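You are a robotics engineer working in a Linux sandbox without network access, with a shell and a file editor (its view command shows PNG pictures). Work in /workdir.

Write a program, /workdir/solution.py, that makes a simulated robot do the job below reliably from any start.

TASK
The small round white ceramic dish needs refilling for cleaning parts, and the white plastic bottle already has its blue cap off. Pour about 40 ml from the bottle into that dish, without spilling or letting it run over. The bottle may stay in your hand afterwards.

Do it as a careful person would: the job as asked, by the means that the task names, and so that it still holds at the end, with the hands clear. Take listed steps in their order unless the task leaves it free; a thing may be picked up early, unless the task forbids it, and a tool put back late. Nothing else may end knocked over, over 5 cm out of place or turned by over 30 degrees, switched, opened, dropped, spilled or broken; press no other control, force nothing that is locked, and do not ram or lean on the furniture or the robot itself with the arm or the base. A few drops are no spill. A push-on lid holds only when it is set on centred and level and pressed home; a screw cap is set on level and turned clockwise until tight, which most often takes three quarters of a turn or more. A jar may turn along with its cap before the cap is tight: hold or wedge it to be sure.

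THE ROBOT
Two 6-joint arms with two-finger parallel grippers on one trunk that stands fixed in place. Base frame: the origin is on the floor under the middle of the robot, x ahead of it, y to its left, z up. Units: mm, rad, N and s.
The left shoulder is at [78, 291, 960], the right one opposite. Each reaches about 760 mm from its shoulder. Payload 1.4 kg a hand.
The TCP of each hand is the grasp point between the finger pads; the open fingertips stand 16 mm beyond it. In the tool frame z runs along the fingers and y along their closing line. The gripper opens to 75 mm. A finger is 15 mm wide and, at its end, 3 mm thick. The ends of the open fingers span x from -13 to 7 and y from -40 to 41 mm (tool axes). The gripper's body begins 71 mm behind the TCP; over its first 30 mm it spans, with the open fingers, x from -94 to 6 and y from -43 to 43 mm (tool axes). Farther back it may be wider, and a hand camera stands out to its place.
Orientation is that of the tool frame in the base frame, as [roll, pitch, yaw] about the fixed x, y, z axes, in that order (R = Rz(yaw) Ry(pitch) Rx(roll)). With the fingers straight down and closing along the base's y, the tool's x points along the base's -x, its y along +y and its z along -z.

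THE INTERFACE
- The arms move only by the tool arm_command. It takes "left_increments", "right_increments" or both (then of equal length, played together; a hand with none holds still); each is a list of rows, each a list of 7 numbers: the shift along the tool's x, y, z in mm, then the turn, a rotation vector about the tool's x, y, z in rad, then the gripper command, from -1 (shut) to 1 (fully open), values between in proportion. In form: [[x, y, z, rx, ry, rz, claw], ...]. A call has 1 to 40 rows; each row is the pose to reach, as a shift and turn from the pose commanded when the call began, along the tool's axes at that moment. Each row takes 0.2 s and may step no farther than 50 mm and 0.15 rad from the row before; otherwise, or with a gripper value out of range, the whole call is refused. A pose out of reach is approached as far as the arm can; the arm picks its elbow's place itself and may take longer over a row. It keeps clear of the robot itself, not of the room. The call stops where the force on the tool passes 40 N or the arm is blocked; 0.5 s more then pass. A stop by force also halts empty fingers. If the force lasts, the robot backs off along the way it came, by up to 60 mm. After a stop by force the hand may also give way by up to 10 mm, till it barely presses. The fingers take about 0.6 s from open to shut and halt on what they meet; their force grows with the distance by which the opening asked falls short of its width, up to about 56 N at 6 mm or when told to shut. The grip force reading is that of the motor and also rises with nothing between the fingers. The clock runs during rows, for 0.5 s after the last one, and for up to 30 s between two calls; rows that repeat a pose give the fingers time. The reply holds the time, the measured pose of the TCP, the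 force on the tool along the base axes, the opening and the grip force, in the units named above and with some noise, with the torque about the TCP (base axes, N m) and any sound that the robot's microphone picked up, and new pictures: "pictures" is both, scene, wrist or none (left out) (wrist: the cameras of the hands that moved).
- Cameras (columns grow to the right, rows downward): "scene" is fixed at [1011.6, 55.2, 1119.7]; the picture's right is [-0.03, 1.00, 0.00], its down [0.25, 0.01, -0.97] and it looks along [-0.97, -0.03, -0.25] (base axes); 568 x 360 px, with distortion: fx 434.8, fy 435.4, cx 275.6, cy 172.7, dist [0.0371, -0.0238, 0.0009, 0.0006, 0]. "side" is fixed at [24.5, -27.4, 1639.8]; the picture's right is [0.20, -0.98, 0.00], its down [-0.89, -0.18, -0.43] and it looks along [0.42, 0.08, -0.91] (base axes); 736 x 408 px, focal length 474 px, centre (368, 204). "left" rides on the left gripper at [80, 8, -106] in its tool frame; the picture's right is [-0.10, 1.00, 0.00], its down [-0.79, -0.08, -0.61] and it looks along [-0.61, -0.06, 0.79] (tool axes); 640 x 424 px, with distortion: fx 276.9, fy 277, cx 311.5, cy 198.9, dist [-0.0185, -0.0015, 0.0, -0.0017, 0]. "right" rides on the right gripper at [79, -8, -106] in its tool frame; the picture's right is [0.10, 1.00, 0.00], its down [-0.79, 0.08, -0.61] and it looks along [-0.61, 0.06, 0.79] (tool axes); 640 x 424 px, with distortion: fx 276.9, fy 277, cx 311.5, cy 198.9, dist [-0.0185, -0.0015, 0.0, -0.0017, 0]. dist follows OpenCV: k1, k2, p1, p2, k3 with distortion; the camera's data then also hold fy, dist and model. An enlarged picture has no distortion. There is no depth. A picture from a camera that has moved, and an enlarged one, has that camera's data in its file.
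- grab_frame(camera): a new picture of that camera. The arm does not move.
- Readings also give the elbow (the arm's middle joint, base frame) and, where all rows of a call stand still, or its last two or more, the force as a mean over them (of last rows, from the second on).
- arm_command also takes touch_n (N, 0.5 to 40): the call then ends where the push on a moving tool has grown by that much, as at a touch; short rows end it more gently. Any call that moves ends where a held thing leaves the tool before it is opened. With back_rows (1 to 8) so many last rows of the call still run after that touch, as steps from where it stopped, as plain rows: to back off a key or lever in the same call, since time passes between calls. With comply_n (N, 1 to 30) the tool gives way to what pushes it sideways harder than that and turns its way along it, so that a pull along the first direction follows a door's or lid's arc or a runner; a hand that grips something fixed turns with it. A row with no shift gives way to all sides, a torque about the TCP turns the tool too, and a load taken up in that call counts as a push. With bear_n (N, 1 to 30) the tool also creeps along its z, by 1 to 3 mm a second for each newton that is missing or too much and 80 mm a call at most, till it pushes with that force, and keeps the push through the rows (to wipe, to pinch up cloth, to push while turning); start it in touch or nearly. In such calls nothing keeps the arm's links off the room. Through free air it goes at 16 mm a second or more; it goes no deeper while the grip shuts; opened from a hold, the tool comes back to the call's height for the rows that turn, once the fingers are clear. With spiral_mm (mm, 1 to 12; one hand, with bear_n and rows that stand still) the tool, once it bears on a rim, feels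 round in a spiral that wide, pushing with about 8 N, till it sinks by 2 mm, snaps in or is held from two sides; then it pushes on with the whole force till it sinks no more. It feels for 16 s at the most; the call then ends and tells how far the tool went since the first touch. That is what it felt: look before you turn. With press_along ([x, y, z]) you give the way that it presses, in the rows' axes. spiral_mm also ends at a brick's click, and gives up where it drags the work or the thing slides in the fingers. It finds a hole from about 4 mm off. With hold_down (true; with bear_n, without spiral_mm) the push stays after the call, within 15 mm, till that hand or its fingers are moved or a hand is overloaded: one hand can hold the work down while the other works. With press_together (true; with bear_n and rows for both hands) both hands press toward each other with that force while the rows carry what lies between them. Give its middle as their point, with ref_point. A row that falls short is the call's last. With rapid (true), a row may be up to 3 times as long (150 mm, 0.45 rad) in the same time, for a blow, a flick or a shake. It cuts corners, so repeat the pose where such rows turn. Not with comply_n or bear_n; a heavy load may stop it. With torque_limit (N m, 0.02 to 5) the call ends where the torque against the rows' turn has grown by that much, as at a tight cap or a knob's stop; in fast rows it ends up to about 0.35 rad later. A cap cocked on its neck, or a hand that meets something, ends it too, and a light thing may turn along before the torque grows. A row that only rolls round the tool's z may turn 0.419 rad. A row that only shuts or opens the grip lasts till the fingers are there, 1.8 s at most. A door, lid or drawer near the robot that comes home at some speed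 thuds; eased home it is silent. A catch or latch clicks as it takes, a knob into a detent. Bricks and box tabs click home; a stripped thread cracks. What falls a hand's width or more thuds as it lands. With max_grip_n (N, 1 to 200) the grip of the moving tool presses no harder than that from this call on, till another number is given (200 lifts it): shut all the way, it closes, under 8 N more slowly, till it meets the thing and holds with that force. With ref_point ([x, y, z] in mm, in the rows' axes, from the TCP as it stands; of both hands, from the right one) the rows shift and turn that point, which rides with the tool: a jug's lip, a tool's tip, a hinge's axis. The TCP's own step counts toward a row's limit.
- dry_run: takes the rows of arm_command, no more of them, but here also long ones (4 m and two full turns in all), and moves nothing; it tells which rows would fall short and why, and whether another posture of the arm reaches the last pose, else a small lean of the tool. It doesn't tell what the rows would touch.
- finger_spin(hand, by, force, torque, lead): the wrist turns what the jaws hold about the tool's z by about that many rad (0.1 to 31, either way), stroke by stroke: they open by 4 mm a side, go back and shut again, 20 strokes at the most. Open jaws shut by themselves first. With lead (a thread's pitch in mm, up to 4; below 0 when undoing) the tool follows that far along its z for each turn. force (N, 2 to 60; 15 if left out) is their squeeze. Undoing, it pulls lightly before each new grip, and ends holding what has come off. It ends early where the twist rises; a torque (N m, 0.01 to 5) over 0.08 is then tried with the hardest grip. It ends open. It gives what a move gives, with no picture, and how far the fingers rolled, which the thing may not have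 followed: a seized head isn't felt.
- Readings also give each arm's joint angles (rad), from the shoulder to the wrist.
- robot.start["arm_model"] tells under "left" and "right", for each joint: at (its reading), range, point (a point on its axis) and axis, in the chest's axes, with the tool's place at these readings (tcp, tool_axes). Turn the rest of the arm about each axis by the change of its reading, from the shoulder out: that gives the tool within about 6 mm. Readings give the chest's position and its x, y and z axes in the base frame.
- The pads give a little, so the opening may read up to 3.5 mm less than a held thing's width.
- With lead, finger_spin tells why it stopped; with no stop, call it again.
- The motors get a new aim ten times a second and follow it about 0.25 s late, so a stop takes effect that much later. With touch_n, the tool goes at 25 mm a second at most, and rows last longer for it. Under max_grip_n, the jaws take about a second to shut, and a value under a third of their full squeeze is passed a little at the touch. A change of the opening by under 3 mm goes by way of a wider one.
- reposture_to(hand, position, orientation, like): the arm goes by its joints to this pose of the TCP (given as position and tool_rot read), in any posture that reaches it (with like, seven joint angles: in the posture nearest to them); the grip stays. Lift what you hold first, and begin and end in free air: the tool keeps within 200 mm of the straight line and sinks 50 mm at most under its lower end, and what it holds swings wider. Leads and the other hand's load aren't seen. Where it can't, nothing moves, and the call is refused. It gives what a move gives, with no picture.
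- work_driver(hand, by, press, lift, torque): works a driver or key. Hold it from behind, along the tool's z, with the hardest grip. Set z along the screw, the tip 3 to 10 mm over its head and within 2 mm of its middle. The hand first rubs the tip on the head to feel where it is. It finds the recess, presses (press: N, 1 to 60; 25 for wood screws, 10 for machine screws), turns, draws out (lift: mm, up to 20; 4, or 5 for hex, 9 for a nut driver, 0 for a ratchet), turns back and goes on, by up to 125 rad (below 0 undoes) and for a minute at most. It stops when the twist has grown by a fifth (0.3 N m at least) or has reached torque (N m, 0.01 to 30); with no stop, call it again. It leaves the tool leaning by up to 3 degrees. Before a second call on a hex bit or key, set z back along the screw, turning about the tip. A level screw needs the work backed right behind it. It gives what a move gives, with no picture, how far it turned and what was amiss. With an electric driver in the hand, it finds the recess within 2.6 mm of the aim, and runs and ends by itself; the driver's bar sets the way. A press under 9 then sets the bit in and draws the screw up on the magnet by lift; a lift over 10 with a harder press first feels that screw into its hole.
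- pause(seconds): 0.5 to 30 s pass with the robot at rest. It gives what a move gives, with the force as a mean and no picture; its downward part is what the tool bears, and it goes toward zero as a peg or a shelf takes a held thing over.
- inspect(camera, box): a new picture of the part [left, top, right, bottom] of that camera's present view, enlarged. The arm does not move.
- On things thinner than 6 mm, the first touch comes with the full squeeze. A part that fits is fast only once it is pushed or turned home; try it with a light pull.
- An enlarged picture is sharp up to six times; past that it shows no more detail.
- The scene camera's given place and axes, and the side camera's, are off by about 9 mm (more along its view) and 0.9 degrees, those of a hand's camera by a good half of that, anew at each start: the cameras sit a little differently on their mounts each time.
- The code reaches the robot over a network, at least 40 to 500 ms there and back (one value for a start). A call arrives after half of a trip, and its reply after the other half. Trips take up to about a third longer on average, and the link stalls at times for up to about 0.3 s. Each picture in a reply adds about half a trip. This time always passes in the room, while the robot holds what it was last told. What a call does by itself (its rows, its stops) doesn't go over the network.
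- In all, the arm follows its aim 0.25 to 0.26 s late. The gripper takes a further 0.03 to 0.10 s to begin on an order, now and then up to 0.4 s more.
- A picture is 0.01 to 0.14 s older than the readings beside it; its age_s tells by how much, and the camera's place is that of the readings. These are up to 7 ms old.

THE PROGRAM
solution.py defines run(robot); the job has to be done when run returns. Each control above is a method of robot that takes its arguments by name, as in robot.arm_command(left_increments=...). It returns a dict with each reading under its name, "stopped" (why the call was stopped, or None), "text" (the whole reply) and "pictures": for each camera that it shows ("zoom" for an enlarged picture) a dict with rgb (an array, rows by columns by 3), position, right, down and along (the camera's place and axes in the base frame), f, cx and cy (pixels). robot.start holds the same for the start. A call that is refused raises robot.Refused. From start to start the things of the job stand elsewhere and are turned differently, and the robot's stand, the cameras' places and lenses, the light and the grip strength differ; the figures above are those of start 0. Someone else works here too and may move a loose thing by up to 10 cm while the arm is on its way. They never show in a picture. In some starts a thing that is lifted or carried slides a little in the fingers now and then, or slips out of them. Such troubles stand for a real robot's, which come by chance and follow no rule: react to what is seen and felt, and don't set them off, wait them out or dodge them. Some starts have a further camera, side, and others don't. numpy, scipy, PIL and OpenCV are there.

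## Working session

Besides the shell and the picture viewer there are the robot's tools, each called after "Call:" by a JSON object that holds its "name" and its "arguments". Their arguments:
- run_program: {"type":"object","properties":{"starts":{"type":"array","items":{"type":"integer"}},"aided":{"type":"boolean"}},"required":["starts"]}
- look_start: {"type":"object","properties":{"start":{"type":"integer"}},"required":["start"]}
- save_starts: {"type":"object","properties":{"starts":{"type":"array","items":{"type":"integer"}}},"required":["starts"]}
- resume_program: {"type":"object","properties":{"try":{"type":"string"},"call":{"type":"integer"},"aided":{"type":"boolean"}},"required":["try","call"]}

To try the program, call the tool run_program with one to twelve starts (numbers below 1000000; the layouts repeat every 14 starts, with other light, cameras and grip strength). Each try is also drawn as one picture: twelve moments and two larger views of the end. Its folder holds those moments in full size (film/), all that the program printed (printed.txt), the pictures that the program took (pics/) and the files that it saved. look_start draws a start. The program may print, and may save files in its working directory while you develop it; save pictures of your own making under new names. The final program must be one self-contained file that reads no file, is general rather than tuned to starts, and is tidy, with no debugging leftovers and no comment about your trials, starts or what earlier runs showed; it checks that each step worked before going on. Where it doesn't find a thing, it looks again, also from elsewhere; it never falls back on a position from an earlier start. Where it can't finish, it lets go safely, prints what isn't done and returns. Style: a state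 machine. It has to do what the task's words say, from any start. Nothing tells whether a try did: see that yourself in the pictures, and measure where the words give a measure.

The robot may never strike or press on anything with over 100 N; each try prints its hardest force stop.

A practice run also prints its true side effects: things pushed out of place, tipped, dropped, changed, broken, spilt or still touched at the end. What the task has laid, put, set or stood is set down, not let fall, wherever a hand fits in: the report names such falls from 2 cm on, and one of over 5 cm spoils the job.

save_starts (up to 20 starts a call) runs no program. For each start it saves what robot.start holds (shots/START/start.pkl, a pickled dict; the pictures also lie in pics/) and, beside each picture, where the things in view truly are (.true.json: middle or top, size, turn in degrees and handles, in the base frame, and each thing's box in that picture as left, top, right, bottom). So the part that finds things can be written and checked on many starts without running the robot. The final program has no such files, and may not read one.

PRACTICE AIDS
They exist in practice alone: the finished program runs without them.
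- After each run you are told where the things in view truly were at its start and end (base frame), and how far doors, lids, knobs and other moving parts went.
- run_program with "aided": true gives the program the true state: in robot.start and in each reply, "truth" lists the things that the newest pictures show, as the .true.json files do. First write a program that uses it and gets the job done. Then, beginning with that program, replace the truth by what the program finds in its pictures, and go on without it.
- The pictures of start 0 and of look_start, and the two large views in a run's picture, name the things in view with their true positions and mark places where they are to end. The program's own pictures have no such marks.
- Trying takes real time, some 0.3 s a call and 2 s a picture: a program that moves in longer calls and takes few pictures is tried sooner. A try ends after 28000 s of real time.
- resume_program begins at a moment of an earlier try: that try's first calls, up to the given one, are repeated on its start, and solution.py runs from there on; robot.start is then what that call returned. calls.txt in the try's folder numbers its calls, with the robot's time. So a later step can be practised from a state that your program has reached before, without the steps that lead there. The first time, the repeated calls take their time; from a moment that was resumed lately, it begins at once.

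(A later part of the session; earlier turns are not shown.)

```bash
cd /workdir; ls; wc -l src/*.py; cat build.sh; cat src/a_head.py src/b_vision.py src/c_level.py
```

```text
__pycache__
build.sh
data
dev
mont.py
pics
runs
shots
solution.py
src
src_v1
start0
   91 src/a_head.py
  233 src/b_vision.py
   15 src/c_level.py
   76 src/d_camera.py
  171 src/e_arm.py
  184 src/f_plan.py
  277 src/g_job.py
 1047 total
#!/bin/bash
cd /workdir; cat src/[a-g]_*.py "$@" > solution.py; python3 -m py_compile solution.py; wc -l solution.py
"""Pours about 40 ml from the open plastic bottle into the small ceramic dish.

One hand takes the bottle. The camera of the other hand watches from the side: it measures
where the bottle's lip is over the dish, how far the bottle is tilted, and how high the liquid
stands on the dish's inner wall. Lengths are in mm and angles in rad, in the base frame.
"""
from collections import namedtuple
from contextlib import suppress
from itertools import product

import cv2
import numpy as np
from scipy.ndimage import gaussian_filter1d
from scipy.spatial.distance import cdist
from scipy.spatial.transform import Rotation

DEGREE = np.pi / 180
UP = np.array([0, 0, 1.0])
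TABLE = 780                 # height of the bench
CLUTTER = 14                # height of the small things that lie on it
SLAB = 165, 865             # x and z of the front edge of the robot's chest, with a margin

Pose = namedtuple("Pose", "foot axis")              # of a round thing
Tool = namedtuple("Tool", "position rotation")      # of a hand's TCP
Body = namedtuple("Body", "centres radii")          # spheres that stand for a part of the robot


class Trouble(Exception):
    """A step didn't work."""


# ---------------------------------------------------------------- geometry

def norm(vectors):
    return np.linalg.norm(vectors, axis=-1)


def unit(vectors):
    return vectors / norm(vectors)[..., None]


def apply(rotations, vectors):
    return (rotations @ np.asarray(vectors, float)[..., None])[..., 0]


def turn(axis, angle):
    """Rotation matrices about the axes; both may be arrays."""
    vectors = np.asarray(axis, float) * np.asarray(angle, float)[..., None]
    matrices = Rotation.from_rotvec(vectors.reshape(-1, 3)).as_matrix()
    return matrices.reshape(vectors.shape[:-1] + (3, 3))


def rotation_vector(matrices):
    return Rotation.from_matrix(matrices).as_rotvec()


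def rotation_between(old, new):
    """The smallest rotation that takes one direction into another."""
    return turn(unit(old + new), np.pi) @ turn(old, np.pi)


def frame_of(axis):
    side = unit(np.cross(axis, np.eye(3)[np.argmin(np.abs(axis))]))
    return np.column_stack([side, np.cross(axis, side), axis])


def bearing(vector):
    return np.arctan2(vector[..., 1], vector[..., 0])


def tilt_of(pose):
    return np.arccos(np.clip(pose.axis[2], -1, 1))


def pointing(azimuth, pitch):
    """Tool rotation with the fingers pitched below level, closing level, the camera below."""
    return turn(UP, azimuth) @ turn([0, 1, 0], np.pi / 2 + np.asarray(pitch))


def in_sight(eyes, points, body):
    """Which points (p, 3) a body's spheres leave in sight of each of the eyes (n, 3)."""
    rays, spheres = points - eyes[:, None], body.centres - eyes[:, None]
    along = np.clip(unit(rays) @ spheres.swapaxes(1, 2), 0, norm(rays)[..., None])
    return (norm(spheres)[:, None] ** 2 - along ** 2 > body.radii ** 2).all(2)


def grid(*values):
    """All combinations of the values, as one flat array for each."""
    return [axis.ravel() for axis in np.meshgrid(*values)]


# ---------------------------------------------------------------- vision

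class Shape:
    """A solid of revolution: (radius, height) points, of which the creases show as circles."""

    def __init__(self, name, profile, creases):
        self.name, self.creases = name, creases
        self.profile = np.array(profile, float)
        self.radius, self.height = self.profile.max(0)

    def middle(self, pose):
        return pose.foot + pose.axis * self.height / 2

    def placed(self, middle, axis):
        return Pose(middle - axis * self.height / 2, axis)

    def outline(self, pose, eye, step):
        """Points and tangents, about a step apart, of the edges that show from the eye."""
        frame = frame_of(pose.axis)
        eye = (eye - pose.foot) @ frame
        r, h = self.profile.T
        dr, dh = np.diff(r), np.diff(h)
        grazing = (r[:-1] + dr * (eye[2] - h[:-1]) / np.maximum(dh, 1e-6)) / norm(eye[:2])
        limb = np.arccos(np.clip(grazing, -1, 1))

        def shares(length):
            count = round(length / step)
            return (np.arange(count) + .5) / max(count, 1)

        rows = []
        for i, side in product(range(1, len(dr)), (-1, 1)):
            low, high = sorted(limb[i - 1:i + 1])
            low = 0 if i in self.creases else low
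            rows += [(r[i], side * (low + t * (high - low)), h[i], 0, 1, 0)
                     for t in shares((high - low) * r[i])]
            if 0 < limb[i] < np.pi:
                rows += [(r[i] + t * dr[i], side * limb[i], h[i] + t * dh[i], dr[i], 0, dh[i])
                         for t in shares(np.hypot(dr[i], dh[i]))]
        radius, angle, height, out, around, up = np.array(rows).T
        cos, sin = np.cos(angle + bearing(eye)), np.sin(angle + bearing(eye))
        points = np.column_stack([radius * cos, radius * sin, height])
        tangents = np.column_stack([out * cos - around * sin, out * sin + around * cos, up])
        rays = points[:, None] + unit(eye - points)[:, None] * np.arange(2, 70, 2)[:, None]
        seen = (norm(rays[..., :2]) > np.interp(rays[..., 2], h, r, 0, 0) - .3).all(1)
        return pose.foot + points[seen] @ frame.T, unit(tangents[seen]) @ frame.T


DISH = Shape("dish", [(0, 3.7), (33.85, 3.7), (36.1, 28), (33, 28), (0, 28)], {2, 3})
BOTTLE = Shape("bottle", [(0, 0), (17.8, 0), (21.5, 2.2), (22.25, 4.7), (22.25, 84.5), (21.1, 90),
                          (12, 105), (13.8, 106.4), (13.8, 108.4), (11, 110), (11, 122.6),
                          (0, 122.6)], {7, 10})
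MOUTH_RADIUS = 11
DISH_FLOOR = 3.6
ML_PER_MM = 3.15


class Fingers(Shape):
    """The edges of a hand's open fingers as its own camera sees them; the foot is the TCP."""

    EDGE = np.array([(-31, 0, -18), (-16.5, 0, 3.2), (-8, 0, 12.6), (-3.5, 0, 14.6), (7, 0, 14.5),
                     (6, 2.5, 16), (4, 5.5, 7), (4, 8, -6), (4, 12, -16), (4, 19, -32)])

    def __init__(self, rotation, opening):
        super().__init__("fingers", [(opening / 2, 0)], ())
        self.rotation = rotation

    def outline(self, pose, eye, step):
        lengths = np.append(0, np.cumsum(norm(np.diff(self.EDGE, axis=0))))
        marks = np.arange(0, lengths[-1], step / 2)
        line = np.column_stack([np.interp(marks, lengths, c) for c in self.EDGE.T]) + [0, self.radius, 0]
        points, tangents = (line[1:] + line[:-1]) / 2, unit(np.diff(line, axis=0))
        frame = rotation_between(self.rotation[:, 2], pose.axis) @ self.rotation
        return (pose.foot + np.vstack([points, points * [1, -1, 1]]) @ frame.T,
                np.vstack([tangents, tangents * [1, -1, 1]]) @ frame.T)


class Picture:
    """An undistorted picture. Its camera is turned and shifted, in its own axes, by a correction."""

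    def __init__(self, data, turned, shifted):
        axes = Rotation.from_matrix([data["right"], data["down"], data["along"]]).as_matrix()
        self.axes = turned @ axes
        self.eye = data["position"] + shifted @ self.axes
        self.f = data["f"]
        lens = np.array([[self.f, 0, data["cx"]], [0, self.f, data["cy"]], [0, 0, 1]])
        self.matrix = lens @ np.column_stack([self.axes, -self.axes @ self.eye])
        rgb = np.asarray(data["rgb"])
        self.size = np.array(rgb.shape[1::-1])
        if data.get("dist") is not None:
            maps = cv2.initUndistortRectifyMap(lens, np.asarray(data["dist"], float), None, lens,
                                               rgb.shape[1::-1], cv2.CV_32FC1)
            rgb = cv2.remap(rgb, *maps, cv2.INTER_LINEAR, borderMode=cv2.BORDER_REPLICATE)
        self.rgb = rgb.astype(np.float32)
        self.edge_fields = {}

    def project(self, points):
        local = cv2.transform(np.reshape(points, (-1, 1, 3)), self.matrix).reshape(np.shape(points))
        return local[..., :2] / np.maximum(local[..., 2:], 1)

    def mm_per_pixel(self, point):
        return max((point - self.eye) @ self.axes[2], 1) / self.f

    def inside(self, pixels):
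        return ((pixels > 2) & (pixels < self.size - 3)).all(-1)

    def normals(self, points, tangents):
        way = unit(self.project(points + tangents * .1) - self.project(points))
        return way[..., ::-1] * [1, -1]

    def edges(self, blur):
        """Each pixel's edge direction as a vector at twice its angle, up to 1 long."""
        if blur not in self.edge_fields:
            soft = cv2.GaussianBlur(self.rgb, (0, 0), blur)
            gx, gy = (cv2.Sobel(soft, -1, *order) * blur / 8 for order in ((1, 0), (0, 1)))
            xx, yy, xy = (gx * gx).mean(2), (gy * gy).mean(2), (gx * gy).mean(2)
            self.edge_fields[blur] = np.dstack([xx - yy, 2 * xy]) / (xx + yy + 6)[..., None]
        return self.edge_fields[blur]

    def support(self, pixels, normals, blur):
        """How well the edges at pixels (m, n, 2) agree with the normals (n, 2), from -1 to 1."""
        field = sample(self.edges(blur), pixels)
        nx, ny = normals.T.astype(np.float32)
        return field[..., 0] * (nx * nx - ny * ny) + field[..., 1] * 2 * nx * ny


def sample(image, pixels):
    return cv2.remap(image, pixels.astype(np.float32), None, cv2.INTER_LINEAR)


def search(picture, shape):
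    """The likeliest places on the bench where the shape stands, the best first."""
    tile = np.column_stack(grid(np.arange(-20, 20, 2.5), np.arange(-20, 20, 2.5), [0]))
    found = []
    for foot in np.column_stack(grid(np.arange(200, 860, 40), np.arange(-480, 481, 40), [TABLE])):
        pose = Pose(foot * 1.0, UP)
        if picture.inside(picture.project(shape.middle(pose))):
            points, tangents = shape.outline(pose, picture.eye, 5)
            pixels = picture.project(points + tile[:, None])
            score = picture.support(pixels, picture.normals(points, tangents), 1).mean(1)
            found.append((score.max(), foot + tile[score.argmax()]))
    best = []
    for _, foot in sorted(found, key=lambda entry: -entry[0]):
        if len(best) < 3 and all(norm(foot - pose.foot) > 45 for pose in best):
            best.append(Pose(foot, UP))
    return best


class Sketch:
    """A shape's outline in a picture, and how it moves with five small changes of the pose:
    two shifts across the line of sight, one along it, and two leans. All five are scaled so
    that a change of 1 moves the outline by about 1 mm."""

    def __init__(self, picture, shape, pose, step):
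        self.shape, self.pose, self.middle = shape, pose, shape.middle(pose)
        self.mm = picture.mm_per_pixel(self.middle)
        self.points, tangents = shape.outline(pose, picture.eye, step)
        self.normals = picture.normals(self.points, tangents)
        self.size = max(shape.radius, shape.height / 2)
        sight = self.middle - picture.eye
        self.slides = np.vstack([frame_of(unit(sight)).T[:2], sight / self.size])
        self.hinges = frame_of(pose.axis).T[:2] / self.size
        self.moves = np.concatenate([np.repeat(self.slides[:, None], len(self.points), 1),
                                     np.cross(self.hinges[:, None], self.points - self.middle)])

    def moved(self, changes):
        return self.points.astype(np.float32) + np.tensordot(
            changes.astype(np.float32), self.moves.astype(np.float32), 1)

    def changed(self, change):
        return self.shape.placed(self.middle + change[:3] @ self.slides,
                                 turn(change[3:] @ self.hinges, 1) @ self.pose.axis)


def locate(picture, shape, guess, reach, lean, depth):
    """The best match within a reach (mm), a lean (rad) and a share of the distance of a guess.
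    Many random poses climb on their own, on ever finer edges, and the worse ones drop out."""
    rng = np.random.default_rng(0)
    sketch = Sketch(picture, shape, guess, 4)
    spread = np.array([reach, reach, *sketch.size * np.array([depth, lean, lean])])

    def rate(trials, grain):
        blur = max(1, round(grain / sketch.mm))
        batches = np.array_split(trials.reshape(-1, 5), trials.size // 2500)
        match = [picture.support(picture.project(sketch.moved(batch)), sketch.normals, blur).mean(1)
                 for batch in batches]
        return np.hstack(match).reshape(trials.shape[:-1]) - .015 * norm(trials / (spread + 1)) ** 2

    coarsest = min(1.8, .6 + reach / 12)
    seeds = rng.uniform(-spread, spread, (int(8000 + 12 * reach ** 2), 5))
    scores = rate(seeds, coarsest)
    for grain, keep in zip(np.geomspace(coarsest, .3, 7), (300, 200, 100, 50, 25, 12, 6)):
        seeds = seeds[np.argsort(-scores)[:keep]]
        trials = seeds + rng.normal(0, grain * .6, (4000 // keep, keep, 5))
        trials[0] = seeds
        rated = rate(trials, grain)
        seeds, scores = trials[rated.argmax(0), np.arange(keep)], rated.max(0)
    return sketch.changed(seeds[scores.argmax()])


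def fit(picture, shape, pose):
    """Refines a pose on the edges. Returns it with the share of the outline that matches."""
    for reach in (1.5, 1, .8, .8):
        sketch = Sketch(picture, shape, pose, 1.5)
        pixels = picture.project(sketch.points)
        nudged = picture.project(sketch.points + sketch.moves / 100)
        jacobian = ((nudged - pixels) * sketch.normals).sum(2).T * 100
        miss, strength = nearest_edges(picture, pixels, sketch.normals, max(1.5, reach / sketch.mm))
        change = np.zeros(5)
        for _ in range(8):
            weight = strength / (1 + ((miss - jacobian @ change) / max(.6, .2 / sketch.mm)) ** 2)
            normal = jacobian.T @ (jacobian * weight[:, None]) + np.eye(5) / 2
            change = np.linalg.solve(normal, jacobian.T @ (weight * miss))
        pose = sketch.changed(change)
    matched = (strength > .3) & (np.abs(miss - jacobian @ change) < max(1, .4 / sketch.mm))
    return pose, matched.mean()


def nearest_edges(picture, pixels, normals, reach):
    """For each pixel, how far along its normal the nearest edge lies, and that edge's strength."""
    offsets = np.arange(-np.ceil(2 * reach) - 3, np.ceil(2 * reach) + 3.1, .5)
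    lines = pixels + offsets[:, None, None] * normals
    along = normals[:, ::-1] * [1, -1]
    colour = np.mean([sample(picture.rgb, lines + along * k) for k in range(-2, 3)], 0)
    slope = 2 * np.sqrt((gaussian_filter1d(colour, 2, axis=0, order=1) ** 2).mean(2))
    before, here, after = slope[:-2], slope[1:-1], slope[2:]
    peak = (here >= before) & (here > after) & picture.inside(lines[1:-1])
    strength = peak * here / (here + 3) * picture.support(lines[1:-1], normals, 1).clip(0) ** .5
    miss = offsets[1:-1, None] + peak * (after - before) / (8 * here - 4 * (before + after) + 1e-6)
    nearness = np.exp(-.5 * (offsets[1:-1, None] / reach) ** 2)
    best = (strength * nearness).argmax(0), np.arange(len(normals))
    return miss[best], strength[best]


def volume_in(picture, dish):
    """The ml in the dish, from the blue-green line that the liquid draws on the far inner wall."""
    frame = frame_of(dish.axis)
    angles = bearing((dish.foot - picture.eye) @ frame) + np.linspace(-1.2, 1.2, 300)
    heights = np.arange(DISH.height - 1, DISH_FLOOR, -.1)[:, None]
    radii = 33 - .09 * (DISH.height - heights)
    wall = np.dstack(np.broadcast_arrays(radii * np.cos(angles), radii * np.sin(angles), heights))
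    colour = np.log(sample(picture.rgb, picture.project(dish.foot + wall @ frame.T)) + 10)
    rise = np.percentile(gaussian_filter1d(colour @ [-1, .5, .5], 4, axis=0, order=1), 50, axis=1)
    volume_in.last = rise.max() * 10, heights[rise.argmax(), 0]
    if rise.max() < .002:
        return None
    return (heights[rise.argmax(), 0] - DISH_FLOOR) * ML_PER_MM
```

```bash
cd /workdir; cat src/d_camera.py src/e_arm.py
```

```text
Sighting = namedtuple("Sighting", "pose quality picture")


def stood_up(sighting):
    """The turn of the camera that makes a thing stand upright, and where its foot is then."""
    fix, eye = rotation_between(sighting.pose.axis, UP), sighting.picture.eye
    return fix, eye + fix @ (sighting.pose.foot - eye)


class Camera:
    """One of the robot's cameras, with what is known of the error in its given place."""

    def __init__(self, robot, name):
        self.robot, self.name = robot, name
        self.mount = np.zeros(3)
        self.unlevel()

    def unlevel(self):
        self.turned, self.shifted = np.eye(3), self.mount

    def level(self, sighting):
        """Corrects a resting camera so that a thing stands upright on the bench. Returns its pose."""
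        axes, (fix, foot) = sighting.picture.axes, stood_up(sighting)
        self.turned = axes @ fix.T @ axes.T
        self.shifted = axes @ fix.T @ (self.mount @ axes + UP * (TABLE - foot[2]))
        return Pose(np.append(foot[:2], TABLE), UP)

    def calibrate(self, tool, opening):
        """Finds how a hand's camera sits on its mount, from where it sees the fingers."""
        view, fingers = self.view(), Fingers(tool.rotation, opening)
        guess = Pose(tool.position, tool.rotation[:, 2])
        pose, quality = fit(view, fingers, locate(view, fingers, guess, 11, .01, .13))
        if quality > .6:
            self.mount = self.mount + view.axes @ (tool.position - pose.foot)
            self.unlevel()

    def view(self):
        reply = self.robot.grab_frame(camera=self.name)
        return Picture(reply["pictures"][self.name], self.turned, self.shifted)

    def close_up(self, view, shape, pose):
        """An enlarged picture of a thing, unless it nearly fills the view."""
        pixels = view.project(shape.outline(pose, view.eye, 5)[0])
        low, high = pixels.min(0), pixels.max(0)
        extent = high - low + 28 / view.mm_per_pixel(shape.middle(pose))
        size = view.size * max((extent / view.size).max(), 1 / 6)
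        if size[0] > .7 * view.size[0]:
            return view
        corner = np.clip((low + high - size) / 2, 0, view.size - size)
        reply = self.robot.inspect(camera=self.name, box=[int(v) for v in (*corner, *corner + size)])
        return Picture(reply["pictures"]["zoom"], self.turned, self.shifted)

    def measure(self, shape, guess, reach, lean, view=None):
        """Looks for a thing within a reach (mm) and a lean (rad) of a guess."""
        view = view or self.view()
        if not view.inside(view.project(shape.middle(guess))):
            return Sighting(guess, 0, view)
        depth = .01 + .7 * reach / norm(shape.middle(guess) - view.eye)
        if reach > 10:
            guess = locate(view, shape, guess, reach, lean, depth)
            reach, lean, depth = 5, .06, .12
        picture = self.close_up(view, shape, guess)
        near = Sighting(*fit(picture, shape, guess), picture)
        wide = Sighting(*fit(picture, shape, locate(picture, shape, guess, reach, lean, depth)), picture)
        return wide if wide.quality > near.quality + .03 else near

    def sight(self, shape, guess, reaches, lean, sure, view=None):
        """Measures a thing within ever wider reaches, until enough of its outline matches."""
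        view = view or self.view()
        for reach in reaches:
            sighting = self.measure(shape, guess, reach, lean, view)
            if sighting.quality > sure:
                return sighting
        raise Trouble(f"the {self.name} camera doesn't show the {shape.name} where it should be")


# ---------------------------------------------------------------- arms

# Spheres (x, y, z, radius) round the hand, in tool axes; a finger's y counts from its pad.
FINGER = np.array([(0, 0, 10, 7), (-12, 1, 0, 7), (-25, 4, -16, 9), (-2, 6, -20, 9),
                   (-42, 9, -35, 11), (-60, 14, -50, 11), (-8, 14, -50, 16), (-80, 23, -66, 11)])
PALM = np.array([(-70, 0, -90, 42), (-18, 0, -90, 42), (-44, 0, -140, 45), (40, 0, -125, 18),
                 (84, 0, -112, 26)])
LINK_RADIUS = 48
ELBOW = 2
EYE = np.array([80, 0, -106])                       # the hand's camera, in tool axes
EYE_AXES = turn([0, 1, 0], -.657) @ turn(UP, np.pi / 2)
OPEN, SHUT = 1.0, -1.0
FULL_OPENING = 75
CLEAR_HEIGHT = TABLE + 150                          # of the TCP, over the standing bottle


class HeldBottle(Shape):
    """The bottle in a hand, without the edges that the fingers hide."""

    def __init__(self, tool, pose):
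        super().__init__(BOTTLE.name, BOTTLE.profile, BOTTLE.creases)
        finger = ((FINGER + FINGER[:, None]) / 2).reshape(-1, 4) + [0, BOTTLE.radius + 3, 0, 0]
        spheres = np.vstack([finger, finger * [1, -1, 1, 1]])
        self.offsets = tool.position + spheres[:, :3] @ tool.rotation.T - self.middle(pose)
        self.radii = spheres[:, 3]

    def outline(self, pose, eye, step):
        points, tangents = super().outline(pose, eye, step)
        seen = in_sight(eye[None], points, Body(self.middle(pose) + self.offsets, self.radii))[0]
        return points[seen], tangents[seen]


class Arm:
    """An arm's kinematics, for many postures at once, and its moves."""

    def __init__(self, robot, name):
        self.robot, self.name, self.camera = robot, name, Camera(robot, name)
        model = robot.start["arm_model"][name]
        chest, axes = np.array(robot.start["chest position"]), np.array(robot.start["chest axes"])
        self.used = [i for i, (low, high) in enumerate(model["range"]) if high > low]
        self.zero, self.limits = (np.array(model[key])[self.used] for key in ("at", "range"))
        self.pivots = np.array(model["point"])[self.used] @ axes + chest
        self.hinges = unit(np.array(model["axis"])[self.used] @ axes)
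        rotation = Rotation.from_matrix((model["tool_axes"] @ axes).T).as_matrix()
        self.home = Tool(model["tcp"] @ axes + chest, rotation)
        self.claw = OPEN
        self.note(robot.start)
        self.aim = self.tool        # where the hand is taken to be at its present command
        self.misreading = np.zeros((2, 3))      # the shift and turn from its reading to the truth

    def forward(self, joints):
        """The tool poses, joint places and joint axes of postures (n, 6)."""
        rotation, shift = np.tile(np.eye(3), (len(joints), 1, 1)), np.zeros((len(joints), 3))
        places, axes = [], []
        for pivot, hinge, angle in zip(self.pivots, self.hinges, (joints - self.zero).T):
            places.append(rotation @ pivot + shift)
            axes.append(rotation @ hinge)
            rotation = rotation @ turn(hinge, angle)
            shift = places[-1] - rotation @ pivot
        tool = Tool(rotation @ self.home.position + shift, rotation @ self.home.rotation)
        return tool, np.stack(places, 1), np.stack(axes, 1)

    def inverse(self, goal, joints, steps=25):
        """Postures near the given ones for tool poses, and their slack (rad) to the joint stops."""
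        for _ in range(steps):
            tool, places, axes = self.forward(joints)
            error = np.hstack([(goal.position - tool.position) / 200,
                               rotation_vector(goal.rotation @ tool.rotation.swapaxes(1, 2))])
            jacobian = np.dstack([np.cross(axes, tool.position[:, None] - places) / 200, axes])
            normal = jacobian @ jacobian.swapaxes(1, 2) + np.eye(6) / 1000
            step = np.linalg.solve(normal, jacobian @ error[..., None])[..., 0]
            step /= np.maximum(1, np.abs(step).max(1, keepdims=True) / .4)
            joints = np.clip(joints + step, *self.limits.T)
        slack = np.minimum(joints - self.limits[:, 0], self.limits[:, 1] - joints).min(1)
        slack = np.minimum(slack, .43 * joints[:, ELBOW] ** 2 - .12)    # it is stretched out at 0
        return joints, np.where(norm(error) < .01, slack, -1)

    def trace(self, path):
        """The postures (poses, n, 6) along n paths, and each path's least slack."""
        joints, postures, slacks = np.tile(self.zero, (len(path[0].position), 1)), [], []
        for goal in path:
            joints, slack = self.inverse(goal, joints, 12 if postures else 30)
            postures.append(joints)
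            slacks.append(slack)
        return np.array(postures), np.min(slacks, 0)

    def body(self, joints, opening):
        """Spheres round the fingers, the hand and the links, for postures (..., 6)."""
        tool, places, _ = self.forward(joints.reshape(-1, 6))
        finger = FINGER + [0, opening / 2, 0, 0]
        hand = np.vstack([finger, finger * [1, -1, 1, 1], PALM])
        links = [places[:, i] + (places[:, i + 1] - places[:, i]) * share
                 for i, share in product((1, 2), (.25, .5, .75, 1))] + [places[:, 4]]
        centres = np.hstack([tool.position[:, None] + hand[:, :3] @ tool.rotation.swapaxes(1, 2),
                             np.stack(links, 1)])
        radii = np.append(hand[:, 3], [LINK_RADIUS] * len(links))
        return Body(centres.reshape(joints.shape[:-1] + (-1, 3)), radii)

    def note(self, reply):
        rotation = Rotation.from_euler("xyz", reply[self.name + "_tool_rot"]).as_matrix()
        self.tool = Tool(np.array(reply[self.name + "_position"]), rotation)
        self.joints = np.array(reply[self.name + "_joint angles"])[self.used]
        self.opening = reply[self.name + "_opening"]

    def take_bearings(self):
        """Takes the hand to be where it reads, corrected by what a camera has seen."""
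        shift, twist = self.misreading
        self.aim = Tool(self.tool.position + shift, turn(twist, 1) @ self.tool.rotation)

    def rows(self, poses):
        back = self.aim.rotation.T
        rows = [np.hstack([back @ (position - self.aim.position), rotation_vector(back @ rotation),
                           self.claw]).tolist() for position, rotation in poses]
        return {self.name + "_increments": rows}

    def follow(self, path, speed=150, spin=.55, rest=1, **options):
        """Moves straight through tool poses, at most at a speed (mm/s) and a spin (rad/s)."""
        poses = [self.aim]
        for goal in path:
            start = poses[-1]
            shift = goal.position - start.position
            twist = rotation_vector(goal.rotation @ start.rotation.T)
            count = int(np.ceil(max(norm(shift) / speed, norm(twist) / spin, .01) / .2))
            poses += [Tool(start.position + shift * share, turn(twist, share) @ start.rotation)
                      for share in np.arange(1, count + 1) / count]
        poses = poses[1:] + poses[-1:] * rest
        for part in (poses[i:i + 40] for i in range(0, len(poses), 40)):
            before = self.tool
            reply = self.robot.arm_command(**self.rows(part), **options)
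            self.note(reply)
            if reply["stopped"] or any("out of reach" in key for key in reply):
                self.aim = Tool(self.aim.position + self.tool.position - before.position,
                                self.tool.rotation @ before.rotation.T @ self.aim.rotation)
                raise Trouble(f"the {self.name} arm stopped: {reply['stopped'] or 'out of reach'}")
            self.aim = part[-1]

    def rehearse(self, path):
        if any("fall short" in key for key in self.robot.dry_run(**self.rows(path))):
            raise Trouble(f"the {self.name} arm would fall short")

    def reach(self, goal, speed=150, within=2.5):
        """Moves to a tool pose and makes up for what the soft joints leave undone."""
        for _ in range(3):
            self.aim = self.tool
            self.follow([goal], speed)
            if norm(self.tool.position - goal.position) < within:
                break

    def swing(self, joints):
        """Goes to a posture with all joints turning evenly."""
        count = 2 + int(np.abs(joints - self.joints).max() / .08)
        tools = self.forward(np.linspace(self.joints, joints, count)[1:])[0]
        self.aim = self.tool
        self.follow([Tool(*pose) for pose in zip(*tools)], 220, .7)

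    def go_home(self):
        """Draws the hand up, off anything between its fingers, and back as far as it gets."""
        position, rotation = self.aim = self.tool
        if position[2] < CLEAR_HEIGHT:
            above = np.append((position - 30 * rotation[:, 2])[:2], CLEAR_HEIGHT + 15)
            with suppress(Trouble):
                self.follow([Tool(above, rotation)], 100)
        with suppress(Trouble):
            self.swing(self.zero)
        self.camera.unlevel()

    def grip(self, claw, **options):
        self.claw = claw
        self.follow([], rest=7, **options)
```

```bash
cd /workdir; cat src/f_plan.py
```

```text
# ---------------------------------------------------------------- planning

GRIP_DEPTH = 2                  # of the TCP beyond the bottle's axis
GRIPS = [(30 * DEGREE, 68), (23 * DEGREE, 76)]      # the fingers' pitch, their height on the bottle
APPROACH = [(120, 90, .4), (70, 35, 0), (35, 15, 0), (0, 0, 0)]     # mm back, mm up, rad steeper
CARRY_LIFT = 30                 # extra height of the bottle until the camera has it over the dish
LIP_HEIGHT = 52                 # over the bench, while pouring
FINGER_GAP = 12                 # over the dish's rim
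LIP_AHEAD = 7                   # beyond the dish's middle, as a thin stream bends backward
RESTING = 58 * DEGREE, CARRY_LIFT           # tilt and lift before and after each dose
NEARER = 65 * DEGREE, 14
READY = 72 * DEGREE, 5          # nothing runs out yet
MAX_TILT = 94 * DEGREE
STAGES = [(0, CARRY_LIFT), (.5, CARRY_LIFT), RESTING, READY, (84 * DEGREE, 0), (MAX_TILT, 0)]

Grasp = namedtuple("Grasp", "azimuth pitch height")
Pour = namedtuple("Pour", "heading twist lift")     # of the mouth; of the fingers from it; of the lip
Option = namedtuple("Option", "score choice postures")
Plan = namedtuple("Plan", "score pourer watcher grasp hover hold pour lookout")


def approach(bottle, grasp):
    """Tool poses from hovering near the bottle to having it between the fingers."""
    frame = rotation_between(UP, bottle.axis) @ turn(UP, grasp.azimuth)
    return [Tool(bottle.foot + apply(frame, [GRIP_DEPTH - back, 0, grasp.height + up]),
                 frame @ pointing(0, grasp.pitch + steeper)) for back, up, steeper in APPROACH]


def hold_of(tool, bottle):
    """The tool's pose in the frame of the bottle that it holds."""
    ahead = unit(np.cross(tool.rotation[:, 1], bottle.axis))
    back = np.array([ahead, np.cross(bottle.axis, ahead), bottle.axis])
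    return Tool(back @ (tool.position - bottle.foot), back @ tool.rotation)


def held_bottle(tool, hold):
    frame = tool.rotation @ hold.rotation.T
    return Pose(tool.position - frame @ hold.position, frame[:, 2])


def misreading(tool, hold, seen):
    """The shift and turn from a hand's reading to where it is, given a sighting of its bottle."""
    read = held_bottle(tool, hold)
    fix = rotation_between(read.axis, seen.axis)
    return seen.foot + fix @ (tool.position - read.foot) - tool.position, rotation_vector(fix)


def differ(one, other, distance, angle):
    """Whether two tool poses are farther apart than a distance or an angle."""
    return (norm(one.position - other.position) > distance
            or norm(rotation_vector(one.rotation @ other.rotation.T)) > angle)


def pouring(dish, pour, hold, tilt, lift):
    """The tool pose for a tilt of the bottle: it comes in over the dish and sinks as it tips."""
    facing = turn(UP, pour.heading)
    tipped = facing @ turn([0, 1, 0], tilt)
    tail = BOTTLE.height * np.cos(tilt) + (BOTTLE.radius - MOUTH_RADIUS) * np.sin(tilt)
    height = np.maximum(LIP_HEIGHT + pour.lift, tail + CLUTTER + 6) + lift
    lip = dish.foot + facing @ [LIP_AHEAD - 70 * max(0, 1.1 - tilt), 0, 0] + height[..., None] * UP
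    foot = lip - tipped @ [MOUTH_RADIUS, 0, BOTTLE.height]
    frame = tipped @ turn(UP, pour.twist)
    return Tool(foot + frame @ hold.position, frame @ hold.rotation)


def room(body, *things):
    """The least gap (mm) from a body to the bench, the chest and upright (shape, pose) things."""
    gaps = np.minimum(body.centres[..., 2] - TABLE - CLUTTER,
                      norm((body.centres[..., ::2] - SLAB).clip(0)))
    for shape, pose in things:
        beside = norm((body.centres - pose.foot)[..., :2]) - shape.radius
        above = body.centres[..., 2] - pose.foot[2] - shape.height
        gaps = np.minimum(gaps, np.hypot(beside.clip(0), above.clip(0)))
    return (gaps - body.radii).min(-1)


def gap_between(bodies, obstacle):
    """The least gap (mm) from each of many bodies to all postures of another body."""
    centres = obstacle.centres.reshape(-1, len(obstacle.radii), 3)
    gaps = [(cdist(centres[:, i], bodies.centres.reshape(-1, 3)).min(0) - radius)
            for i, radius in enumerate(obstacle.radii)]
    return (np.min(gaps, 0).reshape(bodies.centres.shape[:-1]) - bodies.radii).min(-1)


def lack(value, enough):
    """A cost that is 0 where a value is enough, 1 where it is zero, and steep below that."""
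    return np.clip(1 - value / enough, 0, None) ** 2


def ranked(score, slack, count):
    return [i for i in np.argsort(-score) if slack[i] > .04][:count]


def grasp_options(arm, bottle, dish, pitch, height):
    """The arm's best way to take the bottle with a grip, if it has one."""
    aside = np.arange(-80, 81, 10) * DEGREE
    azimuths = bearing(bottle.foot - arm.pivots[0]) + aside
    postures, slack = arm.trace(approach(bottle, Grasp(azimuths, pitch, height)))
    way_in = arm.body(np.linspace(arm.joints, postures[0], 6), FULL_OPENING)
    score = -(2 * lack(slack, .4) + .2 * aside ** 2
              + lack(room(arm.body(postures, FULL_OPENING), (DISH, dish)).min(0), 20)
              + 2 * lack(room(way_in, (BOTTLE, bottle)).min(0), 30))
    return [Option(score[i], Grasp(azimuths[i], pitch, height), postures[:, i])
            for i in ranked(score, slack, 1)]


def pour_options(arm, dish, hold):
    """The arm's best ways to pour. The lip is lifted where a finger would come near the dish."""
    aside, twists = grid(np.arange(-135, 136, 15) * DEGREE, np.arange(-60, 61, 10) * DEGREE)
    headings = bearing(dish.foot - arm.pivots[0]) + aside
    postures, slack = arm.trace([pouring(dish, Pour(headings, twists, 0), hold, *stage)
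                                 for stage in STAGES])
    gaps = room(arm.body(postures[-2:], 2 * BOTTLE.radius), (DISH, dish)).min(0)
    lifts = np.clip(FINGER_GAP - gaps, 0, None)
    score = -(2 * lack(slack, .4) + (lifts / 15) ** 2)
    return [Option(score[i], Pour(headings[i], twists[i], lifts[i]), postures[:, i])
            for i in ranked(score, slack, 16)]


def spine(bottle):
    return bottle.foot + np.outer(np.linspace(0, BOTTLE.height, 7), bottle.axis)


class Lookouts:
    """Postures from which an arm's camera looks into the dish, clear of what stands about."""

    def __init__(self, arm, other, dish, bottle):
        self.other, self.dish = other, dish
        azimuth, pitch, roll, column, distance = np.random.default_rng(0).uniform(
            [-1.3, .4, -2, -.7, 260], [1.3, 1.9, 2, .7, 440], (12000, 5)).T
        rotation = pointing(bearing(dish.foot - arm.pivots[0]) + azimuth, pitch) @ turn(UP, roll)
        sight = apply(rotation @ EYE_AXES, unit(np.column_stack(np.broadcast_arrays(column, -.33, 1))))
        eyes = dish.foot + UP * 35 - sight * distance[:, None]
        slant = np.arcsin(-sight[:, 2]) - 37 * DEGREE
        keep = np.abs(slant) < 12 * DEGREE
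        rotation, eyes, distance, slant = rotation[keep], eyes[keep], distance[keep], slant[keep]
        (joints,), slack = arm.trace([Tool(eyes - rotation @ EYE, rotation)])
        way = arm.body(np.linspace(arm.joints, joints, 6)[1:], 0)
        self.rim = dish.foot + turn(UP, np.arange(10) * np.pi / 5) @ [DISH.radius, 0, DISH.height]
        score = -(2 * lack(slack, .3) + 2 * lack(room(way, (BOTTLE, bottle)).min(0) - 30, 40)
                  + 3 * lack(gap_between(way, other.body(other.joints, FULL_OPENING)).min(0), 40)
                  + 3 * (1 - in_sight(eyes, self.rim, Body(spine(bottle), 30)).mean(1))
                  + (distance - 260) / 600 + 4 * slant ** 2)
        best = ranked(score, slack, 600)
        self.joints, self.eyes, self.score = joints[best], eyes[best], score[best]
        self.axes, self.body = rotation[best] @ EYE_AXES, arm.body(joints[best], 0)

    def gaps(self, postures):
        return gap_between(self.body, self.other.body(postures, FULL_OPENING))

    def hidden(self, marks, posture):
        """The share of the marks that lies near the picture's edge or behind either hand."""
        x, y, z = np.moveaxis((marks - self.eyes[:, None]) @ self.axes, 2, 0)
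        framed = (np.abs(x) < .95 * z) & (y > -.58 * z) & (y < np.abs(x) - .25 * z)
        seen = in_sight(self.eyes, marks, self.other.body(posture, 2 * BOTTLE.radius))
        return 1 - (framed & seen).mean(1)

    def best(self, pour, hold, gaps):
        """The best one for a pour: clear of the other arm, with a free view from the side."""
        around = np.arccos(np.cos(bearing(self.eyes - self.dish.foot) - pour.choice.heading))
        score = self.score - (3 * lack(np.minimum(gaps, self.gaps(pour.postures)), 60)
                              + (around - 85 * DEGREE) ** 2)
        for stage in (RESTING, READY):
            bottle = held_bottle(pouring(self.dish, pour.choice, hold, *stage), hold)
            posture = pour.postures[STAGES.index(stage)]
            score -= 2 * self.hidden(spine(bottle), posture) + 1.5 * self.hidden(self.rim, posture)
        return Option(score.max(), self.joints[score.argmax()], None)


def plans(pourer, watcher, bottle, dish, hold):
    """Ways to do the job with the arms in these parts; with a hold, the bottle is in the hand."""
    lookouts = Lookouts(watcher, pourer, dish, held_bottle(pourer.tool, hold) if hold else bottle)
    grasps = [Option(0, None, pourer.joints[None])] if hold else [
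        option for grip in GRIPS for option in grasp_options(pourer, bottle, dish, *grip)]
    for grasp in grasps if len(lookouts.joints) else []:
        gaps = lookouts.gaps(np.vstack([np.linspace(pourer.joints, grasp.postures[0], 4),
                                        grasp.postures]))
        held = hold or hold_of(approach(bottle, grasp.choice)[-1], bottle)
        for pour in pour_options(pourer, dish, held):
            watch = lookouts.best(pour, held, gaps)
            yield Plan(grasp.score + pour.score + watch.score, pourer, watcher,
                       grasp.choice, grasp.postures[0], held, pour.choice, watch.choice)
```

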